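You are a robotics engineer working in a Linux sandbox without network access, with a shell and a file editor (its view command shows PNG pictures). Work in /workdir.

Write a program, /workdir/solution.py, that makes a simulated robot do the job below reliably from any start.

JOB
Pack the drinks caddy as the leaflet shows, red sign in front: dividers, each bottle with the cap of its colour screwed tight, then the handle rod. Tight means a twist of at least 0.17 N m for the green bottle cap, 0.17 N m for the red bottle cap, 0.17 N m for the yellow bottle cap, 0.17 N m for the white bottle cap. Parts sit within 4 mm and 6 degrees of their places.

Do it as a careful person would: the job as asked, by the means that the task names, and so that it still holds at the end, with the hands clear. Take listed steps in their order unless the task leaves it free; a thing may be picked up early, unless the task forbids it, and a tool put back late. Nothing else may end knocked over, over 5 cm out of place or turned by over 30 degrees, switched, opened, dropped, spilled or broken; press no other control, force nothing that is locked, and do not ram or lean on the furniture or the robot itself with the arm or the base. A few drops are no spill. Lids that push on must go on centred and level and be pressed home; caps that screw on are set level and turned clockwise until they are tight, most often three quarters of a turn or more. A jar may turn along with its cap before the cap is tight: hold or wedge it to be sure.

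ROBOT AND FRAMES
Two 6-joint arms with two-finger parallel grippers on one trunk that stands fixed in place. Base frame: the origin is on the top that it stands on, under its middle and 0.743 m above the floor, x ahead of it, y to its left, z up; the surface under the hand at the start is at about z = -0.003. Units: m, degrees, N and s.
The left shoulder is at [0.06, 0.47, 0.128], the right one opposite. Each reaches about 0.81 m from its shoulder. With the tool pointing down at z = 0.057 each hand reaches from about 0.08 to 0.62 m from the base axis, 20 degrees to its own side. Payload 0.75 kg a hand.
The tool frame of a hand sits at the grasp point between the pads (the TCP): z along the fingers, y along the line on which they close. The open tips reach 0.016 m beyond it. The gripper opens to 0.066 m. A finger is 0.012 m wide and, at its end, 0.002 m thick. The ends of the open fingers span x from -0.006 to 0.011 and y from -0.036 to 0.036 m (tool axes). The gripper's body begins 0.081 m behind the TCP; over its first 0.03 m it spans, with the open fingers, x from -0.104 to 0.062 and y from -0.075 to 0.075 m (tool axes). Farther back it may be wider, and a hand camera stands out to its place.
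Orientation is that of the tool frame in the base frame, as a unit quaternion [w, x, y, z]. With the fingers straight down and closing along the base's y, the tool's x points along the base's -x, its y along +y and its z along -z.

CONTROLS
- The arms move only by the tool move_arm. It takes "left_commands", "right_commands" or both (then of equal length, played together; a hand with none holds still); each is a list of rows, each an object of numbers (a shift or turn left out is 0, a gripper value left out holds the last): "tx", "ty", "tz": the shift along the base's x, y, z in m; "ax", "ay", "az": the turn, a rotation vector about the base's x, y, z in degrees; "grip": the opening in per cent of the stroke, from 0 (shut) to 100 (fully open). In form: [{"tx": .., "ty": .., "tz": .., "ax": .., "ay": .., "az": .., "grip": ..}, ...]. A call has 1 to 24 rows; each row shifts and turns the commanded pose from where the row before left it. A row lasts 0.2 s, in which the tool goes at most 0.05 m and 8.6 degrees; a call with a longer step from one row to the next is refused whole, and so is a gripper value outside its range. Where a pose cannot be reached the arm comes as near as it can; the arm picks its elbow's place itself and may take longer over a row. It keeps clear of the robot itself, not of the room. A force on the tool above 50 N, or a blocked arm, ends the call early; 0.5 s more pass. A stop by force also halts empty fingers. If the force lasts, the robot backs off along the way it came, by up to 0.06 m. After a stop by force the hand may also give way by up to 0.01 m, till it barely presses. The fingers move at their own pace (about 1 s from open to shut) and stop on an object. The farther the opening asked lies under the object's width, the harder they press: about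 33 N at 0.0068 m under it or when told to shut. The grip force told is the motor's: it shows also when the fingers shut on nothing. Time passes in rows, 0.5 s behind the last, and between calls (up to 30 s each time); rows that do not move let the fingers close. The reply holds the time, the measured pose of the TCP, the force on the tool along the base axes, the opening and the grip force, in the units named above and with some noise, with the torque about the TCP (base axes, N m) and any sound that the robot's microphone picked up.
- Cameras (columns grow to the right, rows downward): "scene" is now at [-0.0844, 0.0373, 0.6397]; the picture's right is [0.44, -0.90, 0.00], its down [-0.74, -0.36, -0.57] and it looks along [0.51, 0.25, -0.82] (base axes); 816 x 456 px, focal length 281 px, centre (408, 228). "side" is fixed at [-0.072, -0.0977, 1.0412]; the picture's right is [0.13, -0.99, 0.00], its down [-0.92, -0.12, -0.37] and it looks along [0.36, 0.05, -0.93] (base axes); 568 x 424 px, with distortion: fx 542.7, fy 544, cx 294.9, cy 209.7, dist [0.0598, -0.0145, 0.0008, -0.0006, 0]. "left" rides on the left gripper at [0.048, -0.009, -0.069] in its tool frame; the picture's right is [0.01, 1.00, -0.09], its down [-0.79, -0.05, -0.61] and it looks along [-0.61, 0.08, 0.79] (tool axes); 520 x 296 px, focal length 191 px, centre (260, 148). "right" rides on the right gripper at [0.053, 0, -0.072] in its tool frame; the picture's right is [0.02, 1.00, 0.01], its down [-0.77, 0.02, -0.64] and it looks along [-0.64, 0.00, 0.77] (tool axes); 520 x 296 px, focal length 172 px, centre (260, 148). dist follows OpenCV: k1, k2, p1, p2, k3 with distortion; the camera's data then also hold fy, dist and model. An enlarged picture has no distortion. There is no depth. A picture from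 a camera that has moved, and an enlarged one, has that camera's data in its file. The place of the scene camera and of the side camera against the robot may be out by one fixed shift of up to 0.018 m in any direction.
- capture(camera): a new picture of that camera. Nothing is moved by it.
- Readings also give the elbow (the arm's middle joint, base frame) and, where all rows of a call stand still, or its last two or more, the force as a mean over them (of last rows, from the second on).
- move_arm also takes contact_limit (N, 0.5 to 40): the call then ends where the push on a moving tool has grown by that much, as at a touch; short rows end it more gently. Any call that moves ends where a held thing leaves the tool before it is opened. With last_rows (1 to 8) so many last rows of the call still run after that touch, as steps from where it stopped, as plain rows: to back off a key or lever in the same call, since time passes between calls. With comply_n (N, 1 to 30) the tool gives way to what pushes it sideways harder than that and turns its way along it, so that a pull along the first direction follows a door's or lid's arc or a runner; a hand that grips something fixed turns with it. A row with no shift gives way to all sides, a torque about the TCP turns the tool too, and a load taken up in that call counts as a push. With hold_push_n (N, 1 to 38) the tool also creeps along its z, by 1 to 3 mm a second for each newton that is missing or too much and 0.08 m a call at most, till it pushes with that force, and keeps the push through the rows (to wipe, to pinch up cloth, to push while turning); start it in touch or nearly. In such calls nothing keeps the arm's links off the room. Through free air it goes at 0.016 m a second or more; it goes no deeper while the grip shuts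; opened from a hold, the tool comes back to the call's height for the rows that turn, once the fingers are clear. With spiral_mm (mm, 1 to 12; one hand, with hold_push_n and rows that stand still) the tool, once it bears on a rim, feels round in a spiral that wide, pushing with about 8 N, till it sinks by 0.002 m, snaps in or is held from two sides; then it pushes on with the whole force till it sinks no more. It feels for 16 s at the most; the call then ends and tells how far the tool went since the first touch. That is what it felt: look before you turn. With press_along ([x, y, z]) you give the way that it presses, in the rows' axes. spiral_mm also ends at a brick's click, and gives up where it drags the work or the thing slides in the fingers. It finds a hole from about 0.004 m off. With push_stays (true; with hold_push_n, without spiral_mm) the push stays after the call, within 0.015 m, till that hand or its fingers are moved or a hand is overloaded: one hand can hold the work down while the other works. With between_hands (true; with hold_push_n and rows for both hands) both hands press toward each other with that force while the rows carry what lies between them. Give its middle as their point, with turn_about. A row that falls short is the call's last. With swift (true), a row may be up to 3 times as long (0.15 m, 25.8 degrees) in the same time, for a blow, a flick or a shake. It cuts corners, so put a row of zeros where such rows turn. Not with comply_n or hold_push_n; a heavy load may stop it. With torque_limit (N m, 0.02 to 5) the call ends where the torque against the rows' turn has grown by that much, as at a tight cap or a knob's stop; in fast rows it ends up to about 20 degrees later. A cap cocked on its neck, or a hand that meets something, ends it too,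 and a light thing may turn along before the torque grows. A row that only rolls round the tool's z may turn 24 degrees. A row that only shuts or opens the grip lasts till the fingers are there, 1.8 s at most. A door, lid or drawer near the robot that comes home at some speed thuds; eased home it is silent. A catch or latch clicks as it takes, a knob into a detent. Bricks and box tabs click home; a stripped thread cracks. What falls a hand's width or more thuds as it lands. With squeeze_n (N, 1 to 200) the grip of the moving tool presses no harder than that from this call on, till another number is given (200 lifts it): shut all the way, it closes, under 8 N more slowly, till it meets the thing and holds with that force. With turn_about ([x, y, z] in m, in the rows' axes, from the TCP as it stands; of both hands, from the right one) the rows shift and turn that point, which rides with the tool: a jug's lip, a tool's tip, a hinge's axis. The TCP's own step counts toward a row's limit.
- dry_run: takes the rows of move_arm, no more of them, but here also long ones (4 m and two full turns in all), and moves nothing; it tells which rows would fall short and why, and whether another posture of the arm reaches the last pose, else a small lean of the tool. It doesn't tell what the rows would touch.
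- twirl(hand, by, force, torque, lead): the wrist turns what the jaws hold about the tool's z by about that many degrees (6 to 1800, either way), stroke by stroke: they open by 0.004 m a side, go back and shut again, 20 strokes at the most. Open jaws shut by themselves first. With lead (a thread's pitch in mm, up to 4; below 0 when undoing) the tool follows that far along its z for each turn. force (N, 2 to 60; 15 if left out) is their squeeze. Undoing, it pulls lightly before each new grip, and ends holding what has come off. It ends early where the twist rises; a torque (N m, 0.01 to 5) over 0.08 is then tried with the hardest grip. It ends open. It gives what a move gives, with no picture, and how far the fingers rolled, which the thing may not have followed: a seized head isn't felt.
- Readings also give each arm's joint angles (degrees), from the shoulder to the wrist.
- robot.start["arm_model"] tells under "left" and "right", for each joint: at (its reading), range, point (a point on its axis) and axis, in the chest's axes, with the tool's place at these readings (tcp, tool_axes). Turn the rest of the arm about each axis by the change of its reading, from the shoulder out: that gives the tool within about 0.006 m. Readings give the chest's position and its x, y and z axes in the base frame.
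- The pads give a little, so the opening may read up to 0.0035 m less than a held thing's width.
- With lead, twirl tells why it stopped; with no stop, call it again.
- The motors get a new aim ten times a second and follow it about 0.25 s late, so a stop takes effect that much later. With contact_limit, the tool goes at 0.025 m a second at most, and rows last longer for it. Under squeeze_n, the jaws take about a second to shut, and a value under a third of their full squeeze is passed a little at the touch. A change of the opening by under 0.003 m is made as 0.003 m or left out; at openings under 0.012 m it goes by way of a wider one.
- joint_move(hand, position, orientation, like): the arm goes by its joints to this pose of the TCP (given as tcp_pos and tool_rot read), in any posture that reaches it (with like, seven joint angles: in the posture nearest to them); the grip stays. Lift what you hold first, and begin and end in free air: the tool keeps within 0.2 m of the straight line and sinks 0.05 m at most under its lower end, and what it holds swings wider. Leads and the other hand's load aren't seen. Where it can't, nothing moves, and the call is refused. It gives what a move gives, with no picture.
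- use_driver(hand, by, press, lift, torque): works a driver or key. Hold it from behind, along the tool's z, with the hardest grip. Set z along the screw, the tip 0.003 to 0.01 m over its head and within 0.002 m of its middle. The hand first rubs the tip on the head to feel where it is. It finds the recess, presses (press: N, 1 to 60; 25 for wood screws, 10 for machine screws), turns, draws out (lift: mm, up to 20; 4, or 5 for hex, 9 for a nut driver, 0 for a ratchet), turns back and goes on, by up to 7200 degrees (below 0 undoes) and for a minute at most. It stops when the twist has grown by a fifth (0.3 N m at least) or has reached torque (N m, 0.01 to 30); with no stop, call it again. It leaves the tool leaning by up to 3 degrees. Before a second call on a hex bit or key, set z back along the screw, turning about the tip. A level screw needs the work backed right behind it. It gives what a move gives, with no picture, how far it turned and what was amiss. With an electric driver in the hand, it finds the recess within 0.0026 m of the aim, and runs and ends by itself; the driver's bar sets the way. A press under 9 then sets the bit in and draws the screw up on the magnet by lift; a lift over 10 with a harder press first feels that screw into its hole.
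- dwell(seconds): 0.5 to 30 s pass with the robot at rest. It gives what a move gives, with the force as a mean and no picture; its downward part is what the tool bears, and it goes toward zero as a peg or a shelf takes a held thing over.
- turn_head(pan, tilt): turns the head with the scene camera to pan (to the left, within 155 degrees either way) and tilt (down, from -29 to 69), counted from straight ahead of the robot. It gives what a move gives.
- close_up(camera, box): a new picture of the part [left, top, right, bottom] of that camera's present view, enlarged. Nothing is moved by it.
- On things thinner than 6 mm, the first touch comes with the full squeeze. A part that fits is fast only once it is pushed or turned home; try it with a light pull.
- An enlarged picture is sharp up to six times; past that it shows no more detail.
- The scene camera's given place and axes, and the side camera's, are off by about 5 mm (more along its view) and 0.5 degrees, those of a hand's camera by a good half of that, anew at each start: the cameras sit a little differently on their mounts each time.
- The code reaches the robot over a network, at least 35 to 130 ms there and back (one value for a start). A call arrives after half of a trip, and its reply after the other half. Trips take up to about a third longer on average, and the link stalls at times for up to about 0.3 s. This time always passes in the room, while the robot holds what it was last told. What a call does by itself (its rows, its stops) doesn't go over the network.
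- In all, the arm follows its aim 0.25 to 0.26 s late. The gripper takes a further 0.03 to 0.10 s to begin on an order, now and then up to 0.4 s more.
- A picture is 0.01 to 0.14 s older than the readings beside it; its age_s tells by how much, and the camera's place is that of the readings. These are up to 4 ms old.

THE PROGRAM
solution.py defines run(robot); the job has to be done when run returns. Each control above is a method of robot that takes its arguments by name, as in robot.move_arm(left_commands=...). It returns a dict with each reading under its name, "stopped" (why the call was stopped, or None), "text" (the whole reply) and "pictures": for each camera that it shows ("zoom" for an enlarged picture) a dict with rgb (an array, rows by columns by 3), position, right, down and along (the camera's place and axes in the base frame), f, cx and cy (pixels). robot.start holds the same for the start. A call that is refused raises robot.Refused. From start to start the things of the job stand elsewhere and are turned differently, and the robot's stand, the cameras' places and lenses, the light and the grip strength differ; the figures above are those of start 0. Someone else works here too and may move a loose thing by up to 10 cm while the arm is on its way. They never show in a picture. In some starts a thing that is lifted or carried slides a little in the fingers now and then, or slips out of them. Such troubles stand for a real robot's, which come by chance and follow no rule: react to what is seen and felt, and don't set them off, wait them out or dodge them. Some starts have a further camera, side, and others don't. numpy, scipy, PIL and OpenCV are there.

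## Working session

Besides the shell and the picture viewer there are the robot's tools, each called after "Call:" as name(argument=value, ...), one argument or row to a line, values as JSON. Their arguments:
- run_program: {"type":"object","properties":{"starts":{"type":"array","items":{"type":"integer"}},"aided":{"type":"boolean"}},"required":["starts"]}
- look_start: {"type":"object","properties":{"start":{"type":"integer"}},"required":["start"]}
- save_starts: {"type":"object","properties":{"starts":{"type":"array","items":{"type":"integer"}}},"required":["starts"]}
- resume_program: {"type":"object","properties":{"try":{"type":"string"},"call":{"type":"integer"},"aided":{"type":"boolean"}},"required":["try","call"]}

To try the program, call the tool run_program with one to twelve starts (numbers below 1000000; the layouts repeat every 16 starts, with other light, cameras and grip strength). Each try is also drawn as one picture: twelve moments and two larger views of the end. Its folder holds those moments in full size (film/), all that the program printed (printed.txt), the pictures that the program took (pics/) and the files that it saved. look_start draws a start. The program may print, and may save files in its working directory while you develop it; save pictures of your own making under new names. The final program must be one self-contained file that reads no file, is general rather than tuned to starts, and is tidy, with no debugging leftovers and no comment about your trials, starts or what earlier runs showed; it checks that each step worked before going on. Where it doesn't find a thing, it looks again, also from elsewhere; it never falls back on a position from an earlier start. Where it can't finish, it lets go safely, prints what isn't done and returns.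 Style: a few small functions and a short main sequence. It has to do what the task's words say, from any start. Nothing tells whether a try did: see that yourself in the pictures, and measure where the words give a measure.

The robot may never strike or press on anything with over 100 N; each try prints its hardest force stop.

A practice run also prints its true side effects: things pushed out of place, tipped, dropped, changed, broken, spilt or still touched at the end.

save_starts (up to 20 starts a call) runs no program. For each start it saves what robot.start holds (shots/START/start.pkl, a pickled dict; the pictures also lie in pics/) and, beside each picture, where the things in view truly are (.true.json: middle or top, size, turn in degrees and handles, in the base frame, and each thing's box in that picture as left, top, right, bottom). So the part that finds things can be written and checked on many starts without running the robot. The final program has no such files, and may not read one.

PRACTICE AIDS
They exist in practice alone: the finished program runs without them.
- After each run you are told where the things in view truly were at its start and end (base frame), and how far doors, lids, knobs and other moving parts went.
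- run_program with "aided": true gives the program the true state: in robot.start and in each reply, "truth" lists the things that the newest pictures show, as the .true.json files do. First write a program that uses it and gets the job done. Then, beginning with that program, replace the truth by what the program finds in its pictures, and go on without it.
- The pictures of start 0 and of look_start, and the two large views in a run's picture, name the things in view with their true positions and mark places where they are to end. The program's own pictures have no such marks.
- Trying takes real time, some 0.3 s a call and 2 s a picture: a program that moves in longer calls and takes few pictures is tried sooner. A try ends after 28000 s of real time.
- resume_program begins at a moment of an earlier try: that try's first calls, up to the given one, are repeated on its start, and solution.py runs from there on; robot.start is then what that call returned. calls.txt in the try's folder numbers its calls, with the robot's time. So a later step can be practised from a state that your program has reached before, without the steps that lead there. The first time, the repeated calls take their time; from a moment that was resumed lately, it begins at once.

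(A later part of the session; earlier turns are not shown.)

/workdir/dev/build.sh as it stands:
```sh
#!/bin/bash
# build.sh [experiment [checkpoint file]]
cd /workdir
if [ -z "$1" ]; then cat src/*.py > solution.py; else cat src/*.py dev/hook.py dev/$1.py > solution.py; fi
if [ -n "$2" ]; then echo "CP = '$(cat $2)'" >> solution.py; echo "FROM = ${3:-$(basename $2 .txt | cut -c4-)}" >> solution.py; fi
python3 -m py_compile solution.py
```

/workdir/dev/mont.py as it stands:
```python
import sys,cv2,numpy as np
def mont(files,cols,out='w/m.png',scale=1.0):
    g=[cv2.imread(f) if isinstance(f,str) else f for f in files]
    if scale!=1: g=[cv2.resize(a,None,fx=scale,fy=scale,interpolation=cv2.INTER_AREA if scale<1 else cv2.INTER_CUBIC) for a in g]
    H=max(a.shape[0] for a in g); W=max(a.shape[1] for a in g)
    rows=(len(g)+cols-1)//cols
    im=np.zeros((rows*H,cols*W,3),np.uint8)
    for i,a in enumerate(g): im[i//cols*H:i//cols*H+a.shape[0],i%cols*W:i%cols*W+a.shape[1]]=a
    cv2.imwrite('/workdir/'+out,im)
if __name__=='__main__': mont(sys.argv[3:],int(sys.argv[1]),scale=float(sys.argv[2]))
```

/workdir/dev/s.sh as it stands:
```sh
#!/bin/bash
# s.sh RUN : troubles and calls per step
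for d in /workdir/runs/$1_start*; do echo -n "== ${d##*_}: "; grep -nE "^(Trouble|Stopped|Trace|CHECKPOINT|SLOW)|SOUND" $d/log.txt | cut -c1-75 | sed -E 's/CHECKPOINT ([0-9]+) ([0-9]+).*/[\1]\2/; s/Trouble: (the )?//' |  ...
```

```bash
cd /workdir && cut -c1-260 runs/039_start15/log.txt | head -40
```

```text
choose white bottle 1.10 right at [  0.     0.   125.03] z [ 0.25 -0.07 -0.97] x [-0.25 -0.93  0.25] 0.3s
choose white bottle 1.10 right at [  0.     0.   125.03] z [ 0.25 -0.07 -0.97] x [-0.25 -0.93  0.25] 0.3s
ALIAS white bottle [-0.1  -0.15 -0.  ] [ 0.1  -0.13 38.9 ]
#401 v1 look right white bottle 0.15 ALL0.46  corr [-0.95 -1.23  1.63] [ 0.5  -0.61  0.21] 1s
Trouble: the white bottle is not as expected.
#409 v2 caddy [182.81 -36.58  -9.97] -90.0 moved [-0.49 -0.45  0.19] [0.08 0.02 0.1 ] ([0.18, -0.033, 0.091], -90.0)
locate [('white bottle', True)] True  6s
choose white bottle 1.17 right at [ 0.    0.   69.69] z [-0.   -0.84 -0.54] x [ 0.47 -0.27  0.84] 0.4s
choose white bottle 1.17 right at [ 0.    0.   69.69] z [-0.   -0.84 -0.54] x [ 0.47 -0.27  0.84] 0.4s
#412 v4 look right white bottle 0.80  corr [-1.58  6.03  6.68] [ 0.3  -2.01 -0.21] 1s
choose white bottle 1.21 right at [ 0.    0.   69.69] z [-0.   -0.84 -0.54] x [ 0.47 -0.27  0.84] 0.4s
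#414 v5 look right white bottle 0.57  corr [ 0.31 -0.65  0.78] [-0.11 -0.03  0.07] 1s
   #420 feed True 3.1,18.1,-15.9 F1.6 | 3.8,12.5,-13.5 F3.6 | 1.7,7.3,-9.5 F3.4 | 1.0,5.1,-5.3 F2.8 | 0.1,1.1,-1.4 F4.1 | 0.1,-0.7,1.6 F3.2 turn [ 0.02  0.06 -0.05]
grip 49.6
   #431 feed False -0.1,1.5,-39.6 F-2.1 | 0.4,-2.1,-35.4 F-2.0 | 0.1,-3.2,-32.3 F0.0 | -0.1,-2.2,-29.8 F1.9 | -0.9,-1.9,-29.5 F9.0 turn [ 0.32  0.42 -0.97]
choose white bottle 1.11 right at [  0.     0.   125.03] z [ 0.26 -0.   -0.97] x [-0.   -0.97  0.25] 0.3s
choose white bottle 1.11 right at [  0.     0.   125.03] z [ 0.26 -0.   -0.97] x [-0.   -0.97  0.25] 0.3s
#441 v6 look right white bottle 0.57  corr [ 2.04  3.82 -2.19] [0.35 0.77 3.01] 1s
choose white bottle 1.15 right at [  0.     0.   125.03] z [ 0.26 -0.   -0.97] x [-0.   -0.97  0.25] 0.3s
#443 v7 look right white bottle 0.64  corr [-0.39 -0.9   0.72] [ 0.23 -0.52 -0.32] 1s
   #449 feed True 0.7,7.5,-26.6 F0.2 | 1.2,6.0,-22.1 F2.3 | 0.4,3.9,-16.7 F2.0 | 1.3,2.7,-10.9 F3.7 | 0.5,1.0,-5.2 F2.9 | -0.3,-0.1,0.3 F3.4 turn [0.08 0.01 0.15]
grip 26.5
#458 v9 look right caddy 0.63 load 0.58 est [ 56.47  59.54 168.53   0.21] true [ 56.  61. 167.   0.] tilt 2 corr [-4.57 -6.89 -1.98] [-1.62  0.02 -0.07] 2s
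   #461 feed True -9.3,15.3,-0.7 F-0.3 | -3.6,8.5,-1.2 F0.5 | 0.9,-0.5,-6.5 F0.8 turn [-1.08  0.57 -0.04]
#463 v11 look right caddy 0.59 load 0.60 est [ 40.32  43.87 175.28  -0.4 ] true [ 39.  45. 175.   0.] tilt 3 corr [ 0.33 -0.62 -0.6 ] [ 0.32  0.29 -0.52] 2s
   #466 feed True -9.6,5.0,-3.8 F0.3 | -3.0,-0.8,0.6 F1.4 | 0.9,-1.8,0.5 F0.2 turn [-0.23 -0.06 -0.05]
#468 v13 look right caddy 0.59 load 0.58 est [ 29.94  25.88 169.3    0.77] true [ 29.  27. 169.   0.] tilt 3 corr [ 0.71  0.39 -0.12] [-0.25  0.16 -0.19] 2s
   #470 feed True 0.9,-0.3,-10.6 F-1.2 | 0.8,1.5,2.5 F-0.6 turn [ 1.41 -0.24 -0.34]
#472 v15 look right caddy 0.59 load 0.55 est [ 31.22  26.21 151.43   0.54] true [ 30.  28. 151.  -1.] tilt 2 corr [-0.38 -0.53 -0.26] [ 0.15  0.06 -0.16] 2s
   #474 feed True 1.9,-0.3,-3.5 F-1.2 | 1.7,0.8,1.0 F-0.8 turn [ 0.23 -0.22 -0.03]
#476 v17 look right caddy 0.59 load 0.57 est [ 30.19  25.92 144.45   0.57] true [ 30.  27. 143.  -1.] tilt 3 corr [ 0.16  0.66 -0.12] [-0.21  0.12  0.02] 2s
   #483 feed True -0.8,-1.0,-20.5 F-7.1 | -0.6,-0.3,-16.7 F-7.8 | -0.7,-0.8,-15.3 F-3.4 | -0.7,-0.1,-12.3 F-1.6 | -1.3,-1.2,-8.8 F-0.9 | -0.5,1.4,-1.9 F-1.1 | 0.2,0.5,3.2 F-0.8 turn [ 0.24 -0.2  -0.06]
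#485 v19 look right caddy 0.60 load 0.54 est [ 31.73  27.26 127.22  -0.95] true [ 32.  28. 126.  -2.] tilt 1 corr [-0.35 -0.06  0.71] [ 0.11 -0.19 -0.21] 2s
   #495 feed True 1.1,2.0,-43.4 F-2.8 | 1.3,1.1,-33.3 F-1.8 | 0.8,0.7,-26.8 F-2.5 | -0.2,-0.1,-20.5 F-2.8 | -1.5,0.7,-16.1 F-2.7 | -1.0,0.5,-11.4 F-3.6 | -0.6,-0.7,-9.6 F-2.8 | -0.1,-1.6,-7.4 F-1.5 | 0.3,-1.0,-4.3 F-2.1 | 0.6,0.1,0.0 F-0.6 turn [-0.08  0.09 -0
#497 v21 look right caddy 0.59 load 0.52 est [32.52 25.37 72.48 -1.13] true [31. 26. 71. -1.] tilt 1 corr [-0.59  0.45  0.99] [-0.26 -0.13 -0.37] 2s
#501 v23 look right white bottle 0.54  corr [-0.05  2.9  -1.36] [-1.55 -0.23  0.1 ] 2s
DONE est [29.82 25.58 73.   -0.67] true [31. 27. 71. -1.] tilt 0 151s
CHECKPOINT 7 501 time 549.5
```

```bash
cd /workdir && dev/build.sh e10 && cp -r src w/src_040 && grep -c "" solution.py
```

```text
1836
```

Call:
run_program(
  starts=[32,33,34,35,36,37,38,39],
  aided=true,
)

```text
start 32: the program ran to its end; ended at 1855 s after 1916 calls; force stops 0; side effects: none; picture: runs/040_start32/film.png
truly, at the start (base frame, m): drinks caddy middle [0.231, -0.067, 0.096], turned -118.0 degrees; long pale divider middle [0.345, 0.263, 0.04], turned -127.0 degrees; short dark divider middle [0.341, 0.192, 0.04], turned 177.0 degrees; cane juice bottle middle [0.503, -0.119, 0.065], turned 55.0 degrees; rose drink bottle middle [0.494, -0.048, 0.065], turned -9.0 degrees; turmeric drink bottle middle [0.416, -0.023, 0.065], turned -97.0 degrees; coconut milk bottle middle [0.413, -0.117, 0.065], turned 61.0 degrees; handle rod middle [0.349, 0.334, 0.025], turned 177.0 degrees; green bottle cap middle [0.314, 0.108, 0.016], turned 149.0 degrees; red bottle cap middle [0.423, 0.136, 0.016], turned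 68.0 degrees; yellow bottle cap middle [0.364, 0.12, 0.016], turned -163.0 degrees; white bottle cap middle [0.254, 0.117, 0.016], turned 6.0 degrees; divider board middle [0.343, 0.228, 0.01], turned -3.0 degrees; bottle tray middle [0.454, -0.08, 0.004], turned -99.0 degrees; leaflet middle [0.659, -0.225, 0.128], turned -91.0 degrees; packed snack box middle [0.689, 0.19, 0.228], turned -88.0 degrees
truly, at the end (base frame, m): drinks caddy middle [0.185, -0.042, 0.096], turned -89.0 degrees; long pale divider middle [0.185, -0.041, 0.037], turned -90.0 degrees; short dark divider middle [0.185, -0.041, 0.037], turned 1.0 degrees; cane juice bottle middle [0.16, -0.01, 0.067], turned 91.0 degrees; rose drink bottle middle [0.158, -0.074, 0.067], turned -89.0 degrees; turmeric drink bottle middle [0.21, -0.01, 0.067], turned -91.0 degrees; coconut milk bottle middle [0.213, -0.073, 0.067], turned 89.0 degrees; handle rod middle [0.185, -0.042, 0.177], turned 91.0 degrees; green bottle cap middle [0.16, -0.01, 0.124], turned -11.0 degrees; red bottle cap middle [0.158, -0.074, 0.124], turned 127.0 degrees; yellow bottle cap middle [0.21, -0.01, 0.124], turned 50.0 degrees; white bottle cap middle [0.213, -0.073, 0.124], turned 98.0 degrees; divider board middle [0.343, 0.228, 0.01], turned -3.0 degrees; red checked towel middle [0.082, -0.682, 0.019], its own corners [[0.181, -0.636, 0.007], [0.108, -0.709, -0.002], [-0.016, -0.765, -0.002], [0.119, -0.631, 0.016]], 20% lying open

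start 33: the program ran to its end; ended at 2032 s after 1910 calls; force stops 0; side effects: none; picture: runs/040_start33/film.png
truly, at the start (base frame, m): drinks caddy middle [0.206, -0.065, 0.099], turned -76.0 degrees; long pale divider middle [0.256, 0.25, 0.041], turned -47.0 degrees; short dark divider middle [0.27, 0.174, 0.041], turned -178.0 degrees; cane juice bottle middle [0.45, -0.132, 0.066], turned -124.0 degrees; rose drink bottle middle [0.432, -0.022, 0.066], turned 8.0 degrees; turmeric drink bottle middle [0.366, -0.117, 0.066], turned 117.0 degrees; coconut milk bottle middle [0.364, -0.042, 0.066], turned -84.0 degrees; handle rod middle [0.263, 0.323, 0.025], turned -178.0 degrees; green bottle cap middle [0.308, 0.107, 0.015], turned 113.0 degrees; red bottle cap middle [0.252, 0.109, 0.015], turned -36.0 degrees; yellow bottle cap middle [0.192, 0.106, 0.015], turned 157.0 degrees; white bottle cap middle [0.374, 0.1, 0.015], turned -162.0 degrees; divider board middle [0.268, 0.211, 0.009], turned 2.0 degrees; bottle tray middle [0.406, -0.09, 0.002], turned -82.0 degrees; packed snack box middle [0.616, 0.211, 0.23], turned -96.0 degrees; leaflet middle [0.633, -0.168, 0.125], turned -89.0 degrees
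truly, at the end (base frame, m): drinks caddy middle [0.175, -0.042, 0.099], turned -89.0 degrees; long pale divider middle [0.174, -0.042, 0.038], turned -89.0 degrees; short dark divider middle [0.175, -0.042, 0.038], turned -180.0 degrees; cane juice bottle middle [0.147, -0.009, 0.069], turned -90.0 degrees; rose drink bottle middle [0.147, -0.074, 0.069], turned -90.0 degrees; turmeric drink bottle middle [0.201, -0.01, 0.069], turned -91.0 degrees; coconut milk bottle middle [0.204, -0.075, 0.069], turned 89.0 degrees; handle rod middle [0.175, -0.043, 0.184], turned -89.0 degrees; green bottle cap middle [0.147, -0.009, 0.129], turned -154.0 degrees; red bottle cap middle [0.147, -0.074, 0.129], turned -53.0 degrees; yellow bottle cap middle [0.201, -0.01, 0.129], turned -72.0 degrees; white bottle cap middle [0.204, -0.075, 0.129], turned -125.0 degrees; divider board middle [0.268, 0.213, 0.009], turned 2.0 degrees

start 34: the program ran to its end; ended at 231 s after 155 calls; force stops 0; side effects: none; picture: runs/040_start34/film.png
truly, at the start (base frame, m): drinks caddy middle [0.189, -0.062, 0.089], turned -85.0 degrees; long pale divider middle [0.262, 0.282, 0.034], turned 177.0 degrees; short dark divider middle [0.264, 0.192, 0.034], turned 74.0 degrees; cane juice bottle middle [0.369, -0.019, 0.058], turned -98.0 degrees; rose drink bottle middle [0.411, -0.107, 0.058], turned -123.0 degrees; turmeric drink bottle middle [0.43, -0.035, 0.058], turned 15.0 degrees; coconut milk bottle middle [0.351, -0.1, 0.058], turned -97.0 degrees; handle rod middle [0.268, 0.336, 0.018], turned 175.0 degrees; green bottle cap middle [0.336, 0.138, 0.01], turned 173.0 degrees; red bottle cap middle [0.164, 0.118, 0.01], turned -10.0 degrees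; yellow bottle cap middle [0.221, 0.127, 0.01], turned 142.0 degrees; white bottle cap middle [0.275, 0.122, 0.01], turned -66.0 degrees; divider board middle [0.258, 0.23, 0.004], turned -5.0 degrees; bottle tray middle [0.396, -0.064, -0.003], turned -97.0 degrees; packed snack box middle [0.594, 0.236, 0.213], turned -81.0 degrees; packed snack box middle [0.604, 0.236, 0.162], turned -83.0 degrees
truly, at the end (base frame, m): drinks caddy middle [0.189, -0.036, 0.089], turned -89.0 degrees; long pale divider middle [0.262, 0.308, 0.016], turned 175.0 degrees; short dark divider middle [0.264, 0.192, 0.034], turned 74.0 degrees; cane juice bottle middle [0.367, -0.021, 0.058], turned -99.0 degrees; rose drink bottle middle [0.411, -0.107, 0.058], turned -123.0 degrees; turmeric drink bottle middle [0.43, -0.035, 0.058], turned 15.0 degrees; coconut milk bottle middle [0.351, -0.1, 0.058], turned -97.0 degrees; handle rod middle [0.268, 0.336, 0.018], turned 175.0 degrees; green bottle cap middle [0.336, 0.138, 0.01], turned 173.0 degrees; red bottle cap middle [0.164, 0.118, 0.01], turned -10.0 degrees; yellow bottle cap middle [0.221, 0.127, 0.01], turned 142.0 degrees; white bottle cap middle [0.275, 0.122, 0.01], turned -66.0 degrees; divider board middle [0.258, 0.23, 0.004], turned -5.0 degrees

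start 35: the program ran to its end; ended at 1827 s after 1792 calls; force stops 0; side effects: none; picture: runs/040_start35/film.png
truly, at the start (base frame, m): drinks caddy middle [0.187, -0.064, 0.101], turned -112.0 degrees; long pale divider middle [0.318, 0.244, 0.043], turned -146.0 degrees; short dark divider middle [0.311, 0.169, 0.043], turned 75.0 degrees; cane juice bottle middle [0.458, -0.074, 0.068], turned -7.0 degrees; rose drink bottle middle [0.342, -0.13, 0.068], turned 112.0 degrees; turmeric drink bottle middle [0.363, -0.047, 0.068], turned -143.0 degrees; coconut milk bottle middle [0.428, -0.15, 0.068], turned 130.0 degrees; handle rod middle [0.31, 0.316, 0.027], turned 175.0 degrees; green bottle cap middle [0.391, 0.135, 0.017], turned -135.0 degrees; red bottle cap middle [0.207, 0.113, 0.017], turned 113.0 degrees; yellow bottle cap middle [0.267, 0.074, 0.017], turned 172.0 degrees; white bottle cap middle [0.321, 0.09, 0.017], turned 0.0 degrees; divider board middle [0.301, 0.204, 0.011], turned -5.0 degrees; bottle tray middle [0.403, -0.091, 0.004], turned -99.0 degrees; packed snack box middle [0.643, 0.174, 0.22], turned -92.0 degrees; packed snack box middle [0.654, 0.171, 0.168], turned -95.0 degrees
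truly, at the end (base frame, m): drinks caddy middle [0.19, -0.035, 0.101], turned -88.0 degrees; long pale divider middle [0.19, -0.035, 0.04], turned 92.0 degrees; short dark divider middle [0.19, -0.035, 0.04], turned 2.0 degrees; cane juice bottle middle [0.16, -0.002, 0.071], turned 93.0 degrees; rose drink bottle middle [0.165, -0.07, 0.071], turned -87.0 degrees; turmeric drink bottle middle [0.216, -0.001, 0.071], turned -90.0 degrees; coconut milk bottle middle [0.221, -0.066, 0.071], turned -88.0 degrees; handle rod middle [0.19, -0.036, 0.187], turned 92.0 degrees; green bottle cap middle [0.16, -0.002, 0.131], turned 103.0 degrees; red bottle cap middle [0.165, -0.07, 0.131], turned -115.0 degrees; yellow bottle cap middle [0.216, -0.001, 0.131], turned 144.0 degrees; white bottle cap middle [0.221, -0.066, 0.131], turned -50.0 degrees; divider board middle [0.301, 0.206, 0.011], turned -5.0 degrees

start 36: the program ran to its end; ended at 1951 s after 1955 calls; force stops 0; side effects: none; picture: runs/040_start36/film.png
truly, at the start (base frame, m): drinks caddy middle [0.233, -0.001, 0.087], turned -91.0 degrees; long pale divider middle [0.252, 0.296, 0.036], turned -174.0 degrees; short dark divider middle [0.258, 0.23, 0.036], turned 99.0 degrees; cane juice bottle middle [0.393, -0.082, 0.058], turned 5.0 degrees; rose drink bottle middle [0.454, -0.054, 0.058], turned 38.0 degrees; turmeric drink bottle middle [0.484, 0.011, 0.058], turned -94.0 degrees; coconut milk bottle middle [0.389, 0.022, 0.058], turned -129.0 degrees; handle rod middle [0.221, 0.353, 0.019], turned -6.0 degrees; green bottle cap middle [0.201, 0.137, 0.013], turned -11.0 degrees; red bottle cap middle [0.33, 0.201, 0.013], turned -7.0 degrees; yellow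 bottle cap middle [0.29, 0.168, 0.013], turned -68.0 degrees; white bottle cap middle [0.248, 0.151, 0.013], turned 42.0 degrees; bottle tray middle [0.425, -0.018, 0.002], turned -85.0 degrees; divider board middle [0.255, 0.263, 0.008], turned 6.0 degrees; packed snack box middle [0.616, 0.276, 0.228], turned -68.0 degrees; packed snack box middle [0.627, 0.278, 0.17], turned -71.0 degrees
truly, at the end (base frame, m): drinks caddy middle [0.182, -0.033, 0.087], turned -90.0 degrees; long pale divider middle [0.182, -0.033, 0.033], turned 90.0 degrees; short dark divider middle [0.182, -0.032, 0.033], turned 0.0 degrees; cane juice bottle middle [0.159, -0.003, 0.06], turned 91.0 degrees; rose drink bottle middle [0.157, -0.061, 0.06], turned -88.0 degrees; turmeric drink bottle middle [0.207, -0.005, 0.06], turned -92.0 degrees; coconut milk bottle middle [0.207, -0.062, 0.06], turned -93.0 degrees; handle rod middle [0.183, -0.031, 0.161], turned 90.0 degrees; green bottle cap middle [0.159, -0.003, 0.113], turned 174.0 degrees; red bottle cap middle [0.157, -0.06, 0.113], turned -169.0 degrees; yellow bottle cap middle [0.207, -0.005, 0.113], turned 21.0 degrees; white bottle cap middle [0.207, -0.062, 0.113], turned -92.0 degrees; divider board middle [0.254, 0.266, 0.008], turned 6.0 degrees

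start 37: the program ran to its end; ended at 2094 s after 1999 calls; force stops 0; side effects: none; picture: runs/040_start37/film.png
truly, at the start (base frame, m): drinks caddy middle [0.208, -0.042, 0.082], turned -23.0 degrees; long pale divider middle [0.24, 0.285, 0.032], turned -172.0 degrees; short dark divider middle [0.255, 0.202, 0.032], turned 141.0 degrees; cane juice bottle middle [0.362, 0.011, 0.054], turned -91.0 degrees; rose drink bottle middle [0.373, -0.065, 0.054], turned -62.0 degrees; turmeric drink bottle middle [0.438, -0.001, 0.054], turned -149.0 degrees; coconut milk bottle middle [0.455, -0.089, 0.054], turned -1.0 degrees; handle rod middle [0.257, 0.332, 0.018], turned 179.0 degrees; green bottle cap middle [0.226, 0.156, 0.01], turned 124.0 degrees; red bottle cap middle [0.322, 0.122, 0.01], turned 93.0 degrees; yellow bottle cap middle [0.173, 0.135, 0.01], turned -76.0 degrees; white bottle cap middle [0.277, 0.117, 0.01], turned 100.0 degrees; bottle tray middle [0.403, -0.032, -0.001], turned -91.0 degrees; divider board middle [0.256, 0.235, 0.004], turned -1.0 degrees; packed snack box middle [0.591, 0.257, 0.219], turned -85.0 degrees; packed snack box middle [0.601, 0.255, 0.165], turned -88.0 degrees
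truly, at the end (base frame, m): drinks caddy middle [0.193, -0.042, 0.082], turned -91.0 degrees; long pale divider middle [0.192, -0.042, 0.029], turned 89.0 degrees; short dark divider middle [0.193, -0.043, 0.029], turned -1.0 degrees; cane juice bottle middle [0.169, -0.012, 0.056], turned -90.0 degrees; rose drink bottle middle [0.169, -0.07, 0.056], turned 91.0 degrees; turmeric drink bottle middle [0.218, -0.015, 0.056], turned -90.0 degrees; coconut milk bottle middle [0.218, -0.07, 0.056], turned -92.0 degrees; handle rod middle [0.193, -0.042, 0.156], turned -91.0 degrees; green bottle cap middle [0.169, -0.012, 0.108], turned -159.0 degrees; red bottle cap middle [0.169, -0.07, 0.108], turned 81.0 degrees; yellow bottle cap middle [0.218, -0.015, 0.108], turned 104.0 degrees; white bottle cap middle [0.218, -0.07, 0.108], turned -51.0 degrees; divider board middle [0.255, 0.234, 0.004], turned -1.0 degrees

start 38: the program ran to its end; ended at 1942 s after 1885 calls; force stops 0; side effects: none; picture: runs/040_start38/film.png
truly, at the start (base frame, m): drinks caddy middle [0.229, -0.027, 0.093], turned 142.0 degrees; long pale divider middle [0.324, 0.283, 0.038], turned 40.0 degrees; short dark divider middle [0.31, 0.208, 0.038], turned 179.0 degrees; cane juice bottle middle [0.417, -0.087, 0.062], turned 93.0 degrees; rose drink bottle middle [0.487, 0.006, 0.062], turned -83.0 degrees; turmeric drink bottle middle [0.429, -0.008, 0.062], turned 89.0 degrees; coconut milk bottle middle [0.483, -0.078, 0.062], turned -154.0 degrees; handle rod middle [0.311, 0.351, 0.022], turned 179.0 degrees; green bottle cap middle [0.216, 0.149, 0.013], turned -88.0 degrees; red bottle cap middle [0.27, 0.148, 0.013], turned 130.0 degrees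; yellow bottle cap middle [0.394, 0.112, 0.013], turned 39.0 degrees; white bottle cap middle [0.341, 0.147, 0.013], turned -55.0 degrees; bottle tray middle [0.455, -0.045, 0.001], turned -87.0 degrees; divider board middle [0.31, 0.244, 0.007], turned -1.0 degrees; packed snack box middle [0.639, 0.24, 0.218], turned -87.0 degrees; packed snack box middle [0.649, 0.238, 0.166], turned -90.0 degrees
truly, at the end (base frame, m): drinks caddy middle [0.19, -0.041, 0.093], turned -89.0 degrees; long pale divider middle [0.189, -0.041, 0.035], turned 91.0 degrees; short dark divider middle [0.189, -0.041, 0.035], turned -179.0 degrees; cane juice bottle middle [0.164, -0.012, 0.064], turned 92.0 degrees; rose drink bottle middle [0.165, -0.073, 0.064], turned -91.0 degrees; turmeric drink bottle middle [0.214, -0.01, 0.064], turned 88.0 degrees; coconut milk bottle middle [0.219, -0.072, 0.064], turned 89.0 degrees; handle rod middle [0.19, -0.041, 0.174], turned 91.0 degrees; green bottle cap middle [0.164, -0.012, 0.122], turned 18.0 degrees; red bottle cap middle [0.165, -0.073, 0.122], turned -95.0 degrees; yellow bottle cap middle [0.214, -0.01, 0.122], turned -54.0 degrees; white bottle cap middle [0.219, -0.072, 0.122], turned -25.0 degrees; divider board middle [0.309, 0.246, 0.007], turned -1.0 degrees

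start 39: the program ran to its end; ended at 240 s after 191 calls; force stops 0; side effects: none; picture: runs/040_start39/film.png
truly, at the start (base frame, m): drinks caddy middle [0.163, -0.04, 0.092], turned -57.0 degrees; long pale divider middle [0.249, 0.29, 0.04], turned -180.0 degrees; short dark divider middle [0.25, 0.224, 0.04], turned -180.0 degrees; cane juice bottle middle [0.417, -0.046, 0.064], turned -55.0 degrees; rose drink bottle middle [0.394, -0.103, 0.064], turned -8.0 degrees; turmeric drink bottle middle [0.332, -0.007, 0.064], turned -74.0 degrees; coconut milk bottle middle [0.317, -0.087, 0.064], turned 61.0 degrees; handle rod middle [0.249, 0.357, 0.026], turned -180.0 degrees; green bottle cap middle [0.348, 0.153, 0.018], turned 126.0 degrees; red bottle cap middle [0.297, 0.149, 0.018], turned -78.0 degrees; yellow bottle cap middle [0.146, 0.153, 0.018], turned -176.0 degrees; white bottle cap middle [0.221, 0.17, 0.018], turned -70.0 degrees; bottle tray middle [0.366, -0.061, 0.007], turned -96.0 degrees; packed snack box middle [0.571, 0.265, 0.229], turned -76.0 degrees; divider board middle [0.25, 0.257, 0.012], turned 0.0 degrees; packed snack box middle [0.581, 0.265, 0.173], turned -79.0 degrees
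truly, at the end (base frame, m): drinks caddy middle [0.197, -0.028, 0.092], turned -89.0 degrees; long pale divider middle [0.196, -0.028, 0.037], turned 91.0 degrees; short dark divider middle [0.249, 0.226, 0.04], turned -180.0 degrees; cane juice bottle middle [0.417, -0.046, 0.064], turned -55.0 degrees; rose drink bottle middle [0.394, -0.103, 0.064], turned -8.0 degrees; turmeric drink bottle middle [0.332, -0.007, 0.064], turned -74.0 degrees; coconut milk bottle middle [0.317, -0.087, 0.064], turned 61.0 degrees; handle rod middle [0.249, 0.358, 0.026], turned -180.0 degrees; green bottle cap middle [0.348, 0.154, 0.018], turned 126.0 degrees; red bottle cap middle [0.296, 0.15, 0.018], turned -78.0 degrees; yellow bottle cap middle [0.146, 0.155, 0.018], turned -176.0 degrees; white bottle cap middle [0.22, 0.171, 0.018], turned -70.0 degrees; divider board middle [0.249, 0.259, 0.012], turned 0.0 degrees; bottle tray middle [0.366, -0.061, 0.007], turned -96.0 degrees
```

```bash
cd /workdir; dev/s.sh 040; for s in 34 39; do echo == $s; sed -n '/CHECKPOINT 1 /,$p' runs/040_start$s/log.txt | grep -v "^choose" | cut -c1-230 | tail -n +$([ $s = 34 ] && echo 1 || echo 28) | head -32; done
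```

```text
== start32: 14:caddy is not as expected. 30:[1]58 60:[2]129 81:[3]186 103:[4]261 134:[5]353 156:[6]421 179:[7]491 198:[8]548 217:[9]603 238:[10]657 257:[11]708 291:[12]939 326:[13]1155 361:[14]1371 395:[15]1577 410:[16]1626 423:[17]1659 446:[18]1744 458:[19]1777 504:[20]1910 
== start33: 23:[1]56 53:[2]131 73:[3]193 96:[4]263 126:[5]360 158:[6]450 182:[7]521 202:[8]577 221:[9]632 242:[10]694 261:[11]740 291:[12]975 317:[13]1187 346:[14]1413 375:[15]1638 387:[16]1677 399:[17]1706 420:[18]1762 423:[19]1764 470:[20]1904 
== start34: 23:[1]57 31:stopped in row 1 (left hand): the held thing left the tool; the 41:long divider is not as expected. 53:cannot find: long divider. 65:cannot find: long divider. 77:cannot find: long divider. 78:Stopped: giving up on the long divider. Not done: insert divider (long d 
== start35: 23:[1]57 53:[2]131 73:[3]197 97:[4]275 120:[5]343 144:[6]416 165:[7]476 185:[8]536 204:[9]589 225:[10]645 244:[11]698 271:[12]886 302:[13]1082 336:[14]1286 371:[15]1492 383:[16]1528 395:[17]1561 398:[18]1563 412:[19]1603 431:rod sticks in its ring. 475:[20]1786 
== start36: 24:[1]59 55:[2]123 74:[3]183 95:[4]250 118:[5]316 126:fingers missed the yellow bottle. 155:[6]429 186:[7]520 205:[8]576 227:[9]647 246:[10]699 271:white cap does not sit on its bottle. 279:fingers missed the white cap. 304:[11]866 341:[12]1071 373:[13]1297 403:[14]1513 439:[15]1730 451:[16]1762 463:[17]1790 466:[18]1792 469:[19]1794 477:fingers missed the rod. 525:[20]1949 
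== start37: 22:caddy does not face the front. 38:[1]99 76:[2]188 94:[3]245 115:[4]311 138:[5]377 159:[6]440 182:[7]513 201:[8]568 221:[9]626 229:left arm does not reach that far. 246:[10]706 265:[11]761 303:[12]1001 340:[13]1245 373:[14]1479 418:[15]1727 430:[16]1756 442:[17]1786 457:[18]1831 469:[19]1860 514:[20]1993 
== start38: 23:[1]64 53:[2]137 73:[3]203 94:[4]270 127:[5]371 149:[6]435 173:[7]507 192:[8]560 211:[9]606 233:[10]661 252:[11]713 288:[12]942 320:[13]1157 361:[14]1406 404:[15]1658 418:[16]1693 421:[17]1695 424:[18]1697 438:[19]1746 483:[20]1879 
== start39: 24:[1]59 56:[2]130 59:short divider is not as expected. 64:short divider is not as expected. 69:short divider is not as expected. 74:short divider is not as expected. 79:short divider is not as expected. 80:Stopped: giving up on the short divider. Not done: insert divider (short 
== 34
CHECKPOINT 1 57 time 71.2
#60 v11 look left long divider 0.67  corr [-0.35 -3.71 -2.16] [-0.51  0.87 -0.15] 1s
#62 v12 look left long divider 0.66  corr [ 0.13  0.43 -0.63] [0.01 0.02 0.22] 1s
   #68 feed True 1.4,0.2,-29.2 F3.4 | 0.9,-1.4,-22.3 F2.7 | 0.9,-0.2,-16.1 F3.2 | 0.8,0.3,-9.7 F2.4 | 0.7,0.2,-4.1 F3.2 | 0.5,0.4,1.5 F3.4 turn [-0.14 -0.09  0.07]
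grip 3.7
   #71 STOP
Trouble: stopped in row 1 (left hand): the held thing left the tool; the commanded pose is now the measured one.
   #72 MOVED long divider -3 19 -19 0 59
#78 v13 caddy [184.08 -38.91  -9.72] -89.5 moved [0.03 0.14 0.05] [ 0.09 -0.04  0.02] ([0.189, -0.036, 0.089], -89.0)
locate [('long divider', False)] False  2s
#81 v15 look right caddy 0.69  corr [-2.52 -3.21  2.08] [1.4  0.5  0.23] 1s
locate [('long divider', False)] False  1s
#85 v17 look left caddy 0.52 ALL0.54  corr [-0.36  1.7   3.65] [-0.29  0.18 -0.46] 2s
locate [('long divider', True)] True  2s
#91 v19 look right long divider 0.38 ALL0.50  corr [ 1.3  -2.97 -9.46] [-1.91  1.54 -0.32] 1s
Trouble: the long divider is not as expected.
#98 v20 caddy [184.09 -38.88  -9.67] -89.4 moved [0.01 0.03 0.05] [ 0.02 -0.02  0.01] ([0.189, -0.036, 0.089], -89.0)
locate [('long divider', False)] False  2s
#101 v22 look right caddy 0.68  corr [ 0.42 -0.36  0.69] [-0.15  0.2  -0.13] 1s
locate [('long divider', False)] False  1s
#105 v24 look left caddy 0.48 ALL0.53  corr [ 0.54  0.51 -1.3 ] [-0.13  0.05 -0.01] 2s
locate [('long divider', False)] False  2s
locate [('long divider', False)] False  2s
#110 v27 look right caddy 0.69  corr [0.01 0.05 0.05] [ 0.04 -0.12  0.13] 1s
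locate [('long divider', False)] False  1s
#114 v29 look left caddy 0.49 ALL0.54  corr [0.07 0.01 0.02] [-0.02 -0.09  0.03] 1s
locate [('long divider', False)] False  3s
Trouble: cannot find: long divider.
#117 v31 caddy [184.09 -38.86  -9.63] -89.4 moved [-0.    0.03  0.04] [ 0.01 -0.01 -0.  ] ([0.189, -0.036, 0.089], -89.0)
locate [('long divider', False)] False  2s
#120 v33 look right caddy 0.68  corr [0.11 0.4  0.53] [-0.05 -0.06 -0.12] 1s
locate [('long divider', False)] False  1s
== 39
#126 v36 look left caddy 0.65 load 0.79 est [-0.02  0.6  62.81  0.12] true [-1.    0.02 64.    0.  ] tilt 0 corr [-0.16  0.06  0.36] [ 0.04 -0.13  0.05] 1s
#130 v38 look left long divider 0.46  corr [ 0.49 -0.45  0.53] [-0.19  0.29  0.48] 2s
DONE est [-0.42  0.01 38.36  0.44] true [-0.02 -1.   37.    0.  ] tilt 0 83s
CHECKPOINT 2 130 time 138.3
#137 v39 look left short divider 0.01 ALL0.24  corr [ 4.23  1.4  -1.25] [-3.13  2.41 -1.23] 1s
Trouble: the short divider is not as expected.
#145 v40 caddy [185.12 -38.42  -4.02] -88.5 moved [ 0.15  0.27 -0.04] [ 0.18 -0.03  0.16] ([0.197, -0.028, 0.092], -89.0)
locate [('short divider', True)] True  2s
#149 v42 look left short divider 0.03 ALL0.28  corr [ 7.    0.26 -2.28] [-3.08  3.04 -1.59] 1s
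Trouble: the short divider is not as expected.
#156 v43 caddy [185.15 -38.36  -4.05] -88.5 moved [ 0.02  0.06 -0.03] [ 0.04 -0.02  0.01] ([0.197, -0.028, 0.092], -89.0)
locate [('short divider', True)] True  2s
#161 v45 look left short divider 0.03 ALL0.25  corr [ 2.18  1.02 -2.21] [-3.5   2.17 -1.41] 1s
Trouble: the short divider is not as expected.
#168 v46 caddy [185.16 -38.34  -4.07] -88.5 moved [ 0.02  0.02 -0.03] [ 0.01 -0.01  0.01] ([0.197, -0.028, 0.092], -89.0)
locate [('short divider', True)] True  2s
#173 v48 look left short divider 0.04 ALL0.34  corr [ 7.27 -0.14 -1.46] [-2.76  2.91 -1.47] 1s
Trouble: the short divider is not as expected.
#180 v49 caddy [185.17 -38.32  -4.1 ] -88.5 moved [ 0.01  0.02 -0.02] [0.01 0.   0.  ] ([0.197, -0.028, 0.092], -89.0)
locate [('short divider', True)] True  2s
#184 v51 look left short divider 0.03 ALL0.30  corr [ 4.96 -0.21 -3.92] [-3.27  3.03 -1.46] 1s
Trouble: the short divider is not as expected.
Stopped: giving up on the short divider. Not done: insert divider (short divider), insert bottle (green bottle), insert bottle (red bottle), insert bottle (yellow bottle), insert bottle (white bottle), set on (green cap), set on (
```

```bash
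cd /workdir && python3 dev/mont.py 2 0.85 runs/040_start34/v01[248]* runs/040_start39/v001* runs/040_start39/v039* runs/040_start39/v041*
```

```text
(no output)
```

View /workdir/w/m.png

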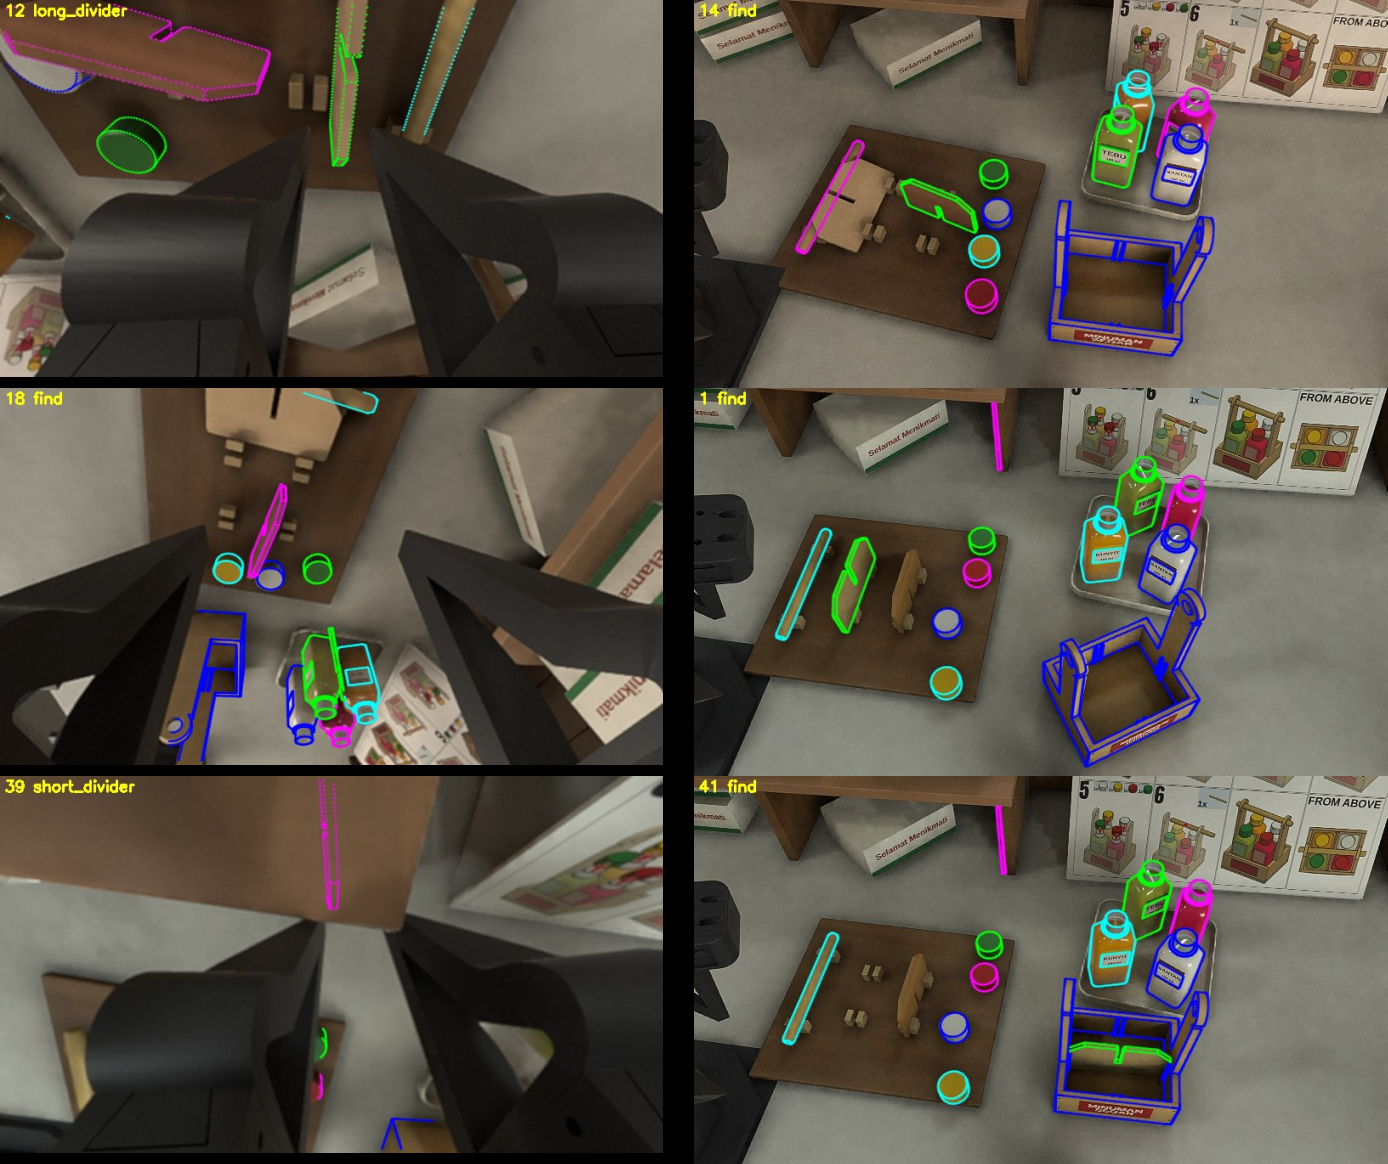

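```bash
cd /workdir && for s in 32 33 35 36 37 38; do echo -n "$s: "; grep "^grip" runs/040_start$s/log.txt | cut -c6- | uniq | head -24 | tr '\n' ' '; echo; done; sed -n '122,127p;262,282p;472,478p' runs/040_start36/log.txt | cut -c1-240; echo; sed -n '9,15p' runs/040_start32/log.txt | cut -c1-200; echo; sed -n '14,22p;226,230p' runs/040_start37/log.txt | cut -c1-200; grep -A1 "held thing left" runs/03[1-7]*/log.txt runs/040*/log.txt runs/02*/log.txt | grep -v "held thing" | grep -v "^--" | cut -c1-130
```

```text
32: 8.8 3.9 25.6 26.2 33.9 33.7 33.1 33.7 31.5 33.1 33.9 33.5 33.9 12.3 
33: 8.8 4.0 25.7 26.3 25.7 33.7 33.3 31.7 33.7 34.1 33.3 33.7 12.5 12.8 
35: 8.9 3.9 25.5 32.9 33.7 33.5 33.9 31.5 31.7 31.5 33.7 34.0 33.9 12.5 12.3 
36: 8.9 3.7 25.5 31.3 24.8 25.5 25.4 33.2 33.5 33.6 33.2 37.7 37.5 31.4 31.5 33.4 28.3 12.3 
37: 9.0 3.7 26.3 25.9 24.7 33.9 34.1 33.3 33.5 31.8 33.3 33.9 12.3 
38: 8.9 3.9 26.5 28.0 25.3 25.9 25.3 34.3 34.0 34.3 31.9 33.7 34.3 12.5 
choose yellow bottle 1.03 right at [  0.     0.   113.92] z [ 0.18 -0.68 -0.71] x [-0.18  0.68 -0.71] 0.2s
#326 v86 look right yellow bottle 0.54 ALL0.54  corr [ 2.07 -0.5  -1.61] [-0.15  1.25  0.19] 1s
   #331 feed True 16.2,2.7,-15.6 F2.4 | 12.3,2.5,-9.3 F5.0 | 5.9,3.1,-8.1 F6.8 | 3.6,0.2,-1.9 F5.6 | -0.3,0.3,2.1 F5.7 turn [-0.13 -0.03 -0.01]
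grip 31.3
Trouble: the fingers missed the yellow bottle.
#339 v87 caddy [186.07 -36.03  -4.06] -89.0 moved [ 0.1  -0.17  0.06] [ 0.08  0.1  -0.14] ([0.182, -0.029, 0.087], -89.0)
#745 v181 look left white bottle 0.62 load 0.59 est [ 28.38  24.48 132.3   -3.78] true [ 28.86  24.01 132.    40.  ] tilt 6 corr [ 0.15 -0.32 -0.47] [0.27 0.17 0.2 ] 2s
   #749 feed True 1.0,-4.4,3.9 F-1.2 | 0.4,-2.0,2.9 F1.7 | 0.8,-1.0,2.0 F1.2 | -0.3,0.7,-0.3 F2.4 turn [-0.22  0.02 -0.01]
   #752 feed False -0.3,2.6,-9.4 F1.6 | 0.0,2.5,-7.8 F7.3 | -0.0,2.1,-7.5 F9.8 turn [ 1.16  0.09 -0.27]
#754 v183 look left white bottle 0.60 load 0.56 est [ 29.6   23.88 131.84  -3.79] true [ 29.82  22.97 132.    39.  ] tilt 4 corr [-0.23  0.4   0.17] [-0.14  0.04 -0.06] 2s
   #756 feed True 0.3,-4.5,5.5 F1.1 | -0.9,-1.4,0.2 F3.1 turn [-0.76  0.28  0.33]
   #759 feed False -0.2,1.6,-6.0 F3.3 | -0.0,2.3,-5.8 F6.5 | 0.1,2.2,-5.7 F9.8 turn [ 0.79 -0.11 -0.32]
#761 v185 look left white bottle 0.59 load 0.55 est [ 29.87  23.38 130.95  -4.82] true [ 29.82  22.97 131.    39.  ] tilt 0 corr [-0.14 -0.61  0.09] [ 0.01 -0.   -0.24] 2s
   #762 MOVED white cap -5 -11 -10 0 53
#766 v187 look left white cap 0.39  corr [-0.06  0.73 -0.32] [-0.25 -0.13  0.11] 2s
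Trouble: the white cap does not sit on its bottle.
#774 v188 caddy [186.38 -37.02  -4.03] -88.4 moved [-0.53 -0.95  0.03] [ 0.12 -0.03  0.11] ([0.183, -0.031, 0.087], -88.0)
choose white cap 0.34 right at [ 0.    0.   12.14] z [ 0.  0. -1.] x [-0.75 -0.66 -0.01] 0.4s
#779 v190 look right white cap 0.45 ALL0.57  corr [-3.44  0.25  0.79] [0.2  0.79 0.15] 3s
choose white cap 0.37 right at [ 0.    0.   12.14] z [ 0.  0. -1.] x [-0.75 -0.66 -0.01] 0.3s
#782 v192 look right white cap 0.42 ALL0.58  corr [ 0.09  0.93 -1.08] [ 0.07  0.02 -0.02] 2s
   #789 feed True 0.8,-0.4,-27.3 F1.7 | 0.7,-0.0,-22.9 F2.3 | -0.8,1.2,-20.5 F2.1 | -0.9,1.4,-13.2 F0.4 | -1.3,0.5,-8.2 F2.8 | 0.1,-0.4,-2.9 F2.3 | 0.3,-0.2,1.3 F2.0 turn [-0.17  0.16  0.38]
grip 37.7
Trouble: the fingers missed the white cap.
#799 v193 caddy [186.44 -36.89  -3.98] -88.3 moved [-0.16 -0.13  0.05] [ 0.06 -0.03  0.01] ([0.183, -0.031, 0.087], -88.0)
choose white cap 0.25 right at [ 0.    0.   12.14] z [ 0.  0. -1.] x [-0.75 -0.66 -0.01] 0.4s
#804 v195 look right white cap 0.46 ALL0.56  corr [ 0.54 -0.44  0.47] [-0.07  0.07 -0.07] 3s
choose rod 0.80 left at [-22.41   0.     0.93] z [ 0.34  0.   -0.94] x [-0.03  0.94 -0.33] 0.0s
#1804 v257 look left rod 0.85  corr [0.7  1.67 0.2 ] [0.17 0.14 0.3 ] 1s
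   #1809 feed True 5.1,-1.4,-21.0 F1.8 | 3.3,0.1,-16.4 F2.6 | 2.8,0.3,-10.9 F2.7 | 2.2,-1.1,-4.5 F2.1 | -0.4,1.9,0.4 F3.2 turn [ 0.03  0.2  -0.04]
settle 1 [-0.4 -0.5  1.5] from [-0.4  1.9  0.4  0.   0.2 -0. ]
grip 28.3
Trouble: the fingers missed the rod.
   #1813 MOVED rod -1 4 0 0 0

choose caddy 0.01 left at [-65.91   0.   170.36] z [ 0.  0. -1.] x [1. 0. 0.] 0.0s
choose caddy 1.15 right at [ 65.91   0.   170.36] z [ 0.  0. -1.] x [1. 0. 0.] 0.0s
choose caddy 1.15 right at [ 65.91   0.   170.36] z [ 0.  0. -1.] x [1. 0. 0.] 0.0s
   #15 MOVED caddy -60 65 0 0 0
#16 v4 look right caddy 0.15 ALL0.23  corr [ 1.26 -2.48 -0.59] [ 1.81 -0.18  0.13] 1s
Trouble: the caddy is not as expected.
locate [('caddy', True)] True  6s

#18 v5 look right caddy 0.72  corr [ 0.33 -1.14 -0.6 ] [-0.04 -0.05  0.34] 1s
   #22 feed True -1.9,-0.7,-19.4 F2.8 | 0.5,-0.5,-9.5 F1.6 | 1.4,-0.1,-3.9 F2.4 | 1.2,0.0,1.2 F0.6 turn [-0.11 -0.22 -0.3 ]
grip 9.0
#28 v7 look right caddy 0.71 load 0.71 est [ 0.   -0.   89.83  0.  ] true [ 0.  0. 96.  0.] tilt 4 corr [ 1.54 -2.41  1.77] [-0.15  0.43  0.38] 4s
   #37 feed True 3.7,4.5,-21.0 F-0.4 | 0.1,0.9,-16.3 F-0.3 | 0.1,0.1,-14.6 F-0.3 | -0.1,0.1,-11.9 F-0.6 | -0.1,-0.5,-8.6 F-1.6 | -0.3,0.0,-8.5 F-1.1 | 1.2,-1.6,-8.0 F0.9 | 2.0,-1.5,-4.8 F0.9 | -0.4,0.
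#39 v9 look right caddy 0.72 load 0.72 est [ 0.    0.   89.83  0.  ] true [ 0.  0. 91.  0.] tilt 0 corr [ 0.08 -0.11  0.02] [ 0.01 -0.09  0.43] 2s
   #43 feed False 0.5,1.8,-16.2 F0.8 | -0.4,-0.5,-10.8 F0.5 | -0.1,0.5,-7.0 F1.9 | -0.9,-0.4,-6.8 F9.6 turn [-0.23  0.01  0.27]
#53 v10 caddy [184.32 -40.09  -4.75] -90.2 moved [-0.68 -0.09  0.07] [-0.2  -0.12 -0.25] ([0.191, -0.039, 0.082], 90.0)
Trouble: the caddy does not face the front.
   #642 feed True -0.6,0.5,-25.4 F1.7 | -0.4,-0.3,-19.8 F2.6 | 1.0,1.2,-14.6 F2.1 | 0.8,0.4,-8.4 F3.1 | 0.2,-0.5,-2.3 F2.5 | -0.7,-0.6,1.7 F3.2 turn [ 0.13  0.19 -0.42]
grip 33.3
#650 v166 look left caddy 0.63 load 0.59 est [-28.98  58.73 156.86  79.64] true [-29.  60. 161.   4.] tilt 2 corr [-2.91 -1.87 -4.17] [0.18 1.09 2.33] 2s
Trouble: the left arm does not reach that far.
#653 v167 caddy [185.19 -39.97  -4.67] -89.8 moved [1.07 0.51 0.12] [ 0.02 -0.09 -0.4 ] ([0.192, -0.039, 0.082], -90.0)
runs/031_start1/log.txt-locate [('caddy', True)] 7s
runs/034_start4/log.txt-   #486 MOVED white bottle -5 -2 -1 1 0
runs/036_start10/log.txt-   #150 MOVED caddy 2 -3 0 0 0
runs/036_start10/log.txt-   #488 MOVED green bottle -2 -1 -43 -1 0
runs/037_start15/log.txt-   #408 MOVED white bottle 6 -101 -70 -45 98
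runs/040_start34/log.txt-   #72 MOVED long divider -3 19 -19 0 59
runs/023_start2/log.txt-  #940 s4.2 M -0.03 F [-0.5, 1.6, 1.5] w0.0 roll -42.9 cap (-27.0, 0.119, 6) bot (69.0, 6) caddy -112.0 {}
runs/024_start0/log.txt-#81 v13 caddy [181.3  -40.01   5.97] -89.7 moved [ 0.01  0.27 -0.16] [0.14 0.04 0.05] ([0.186, -0.053, 0.0
```

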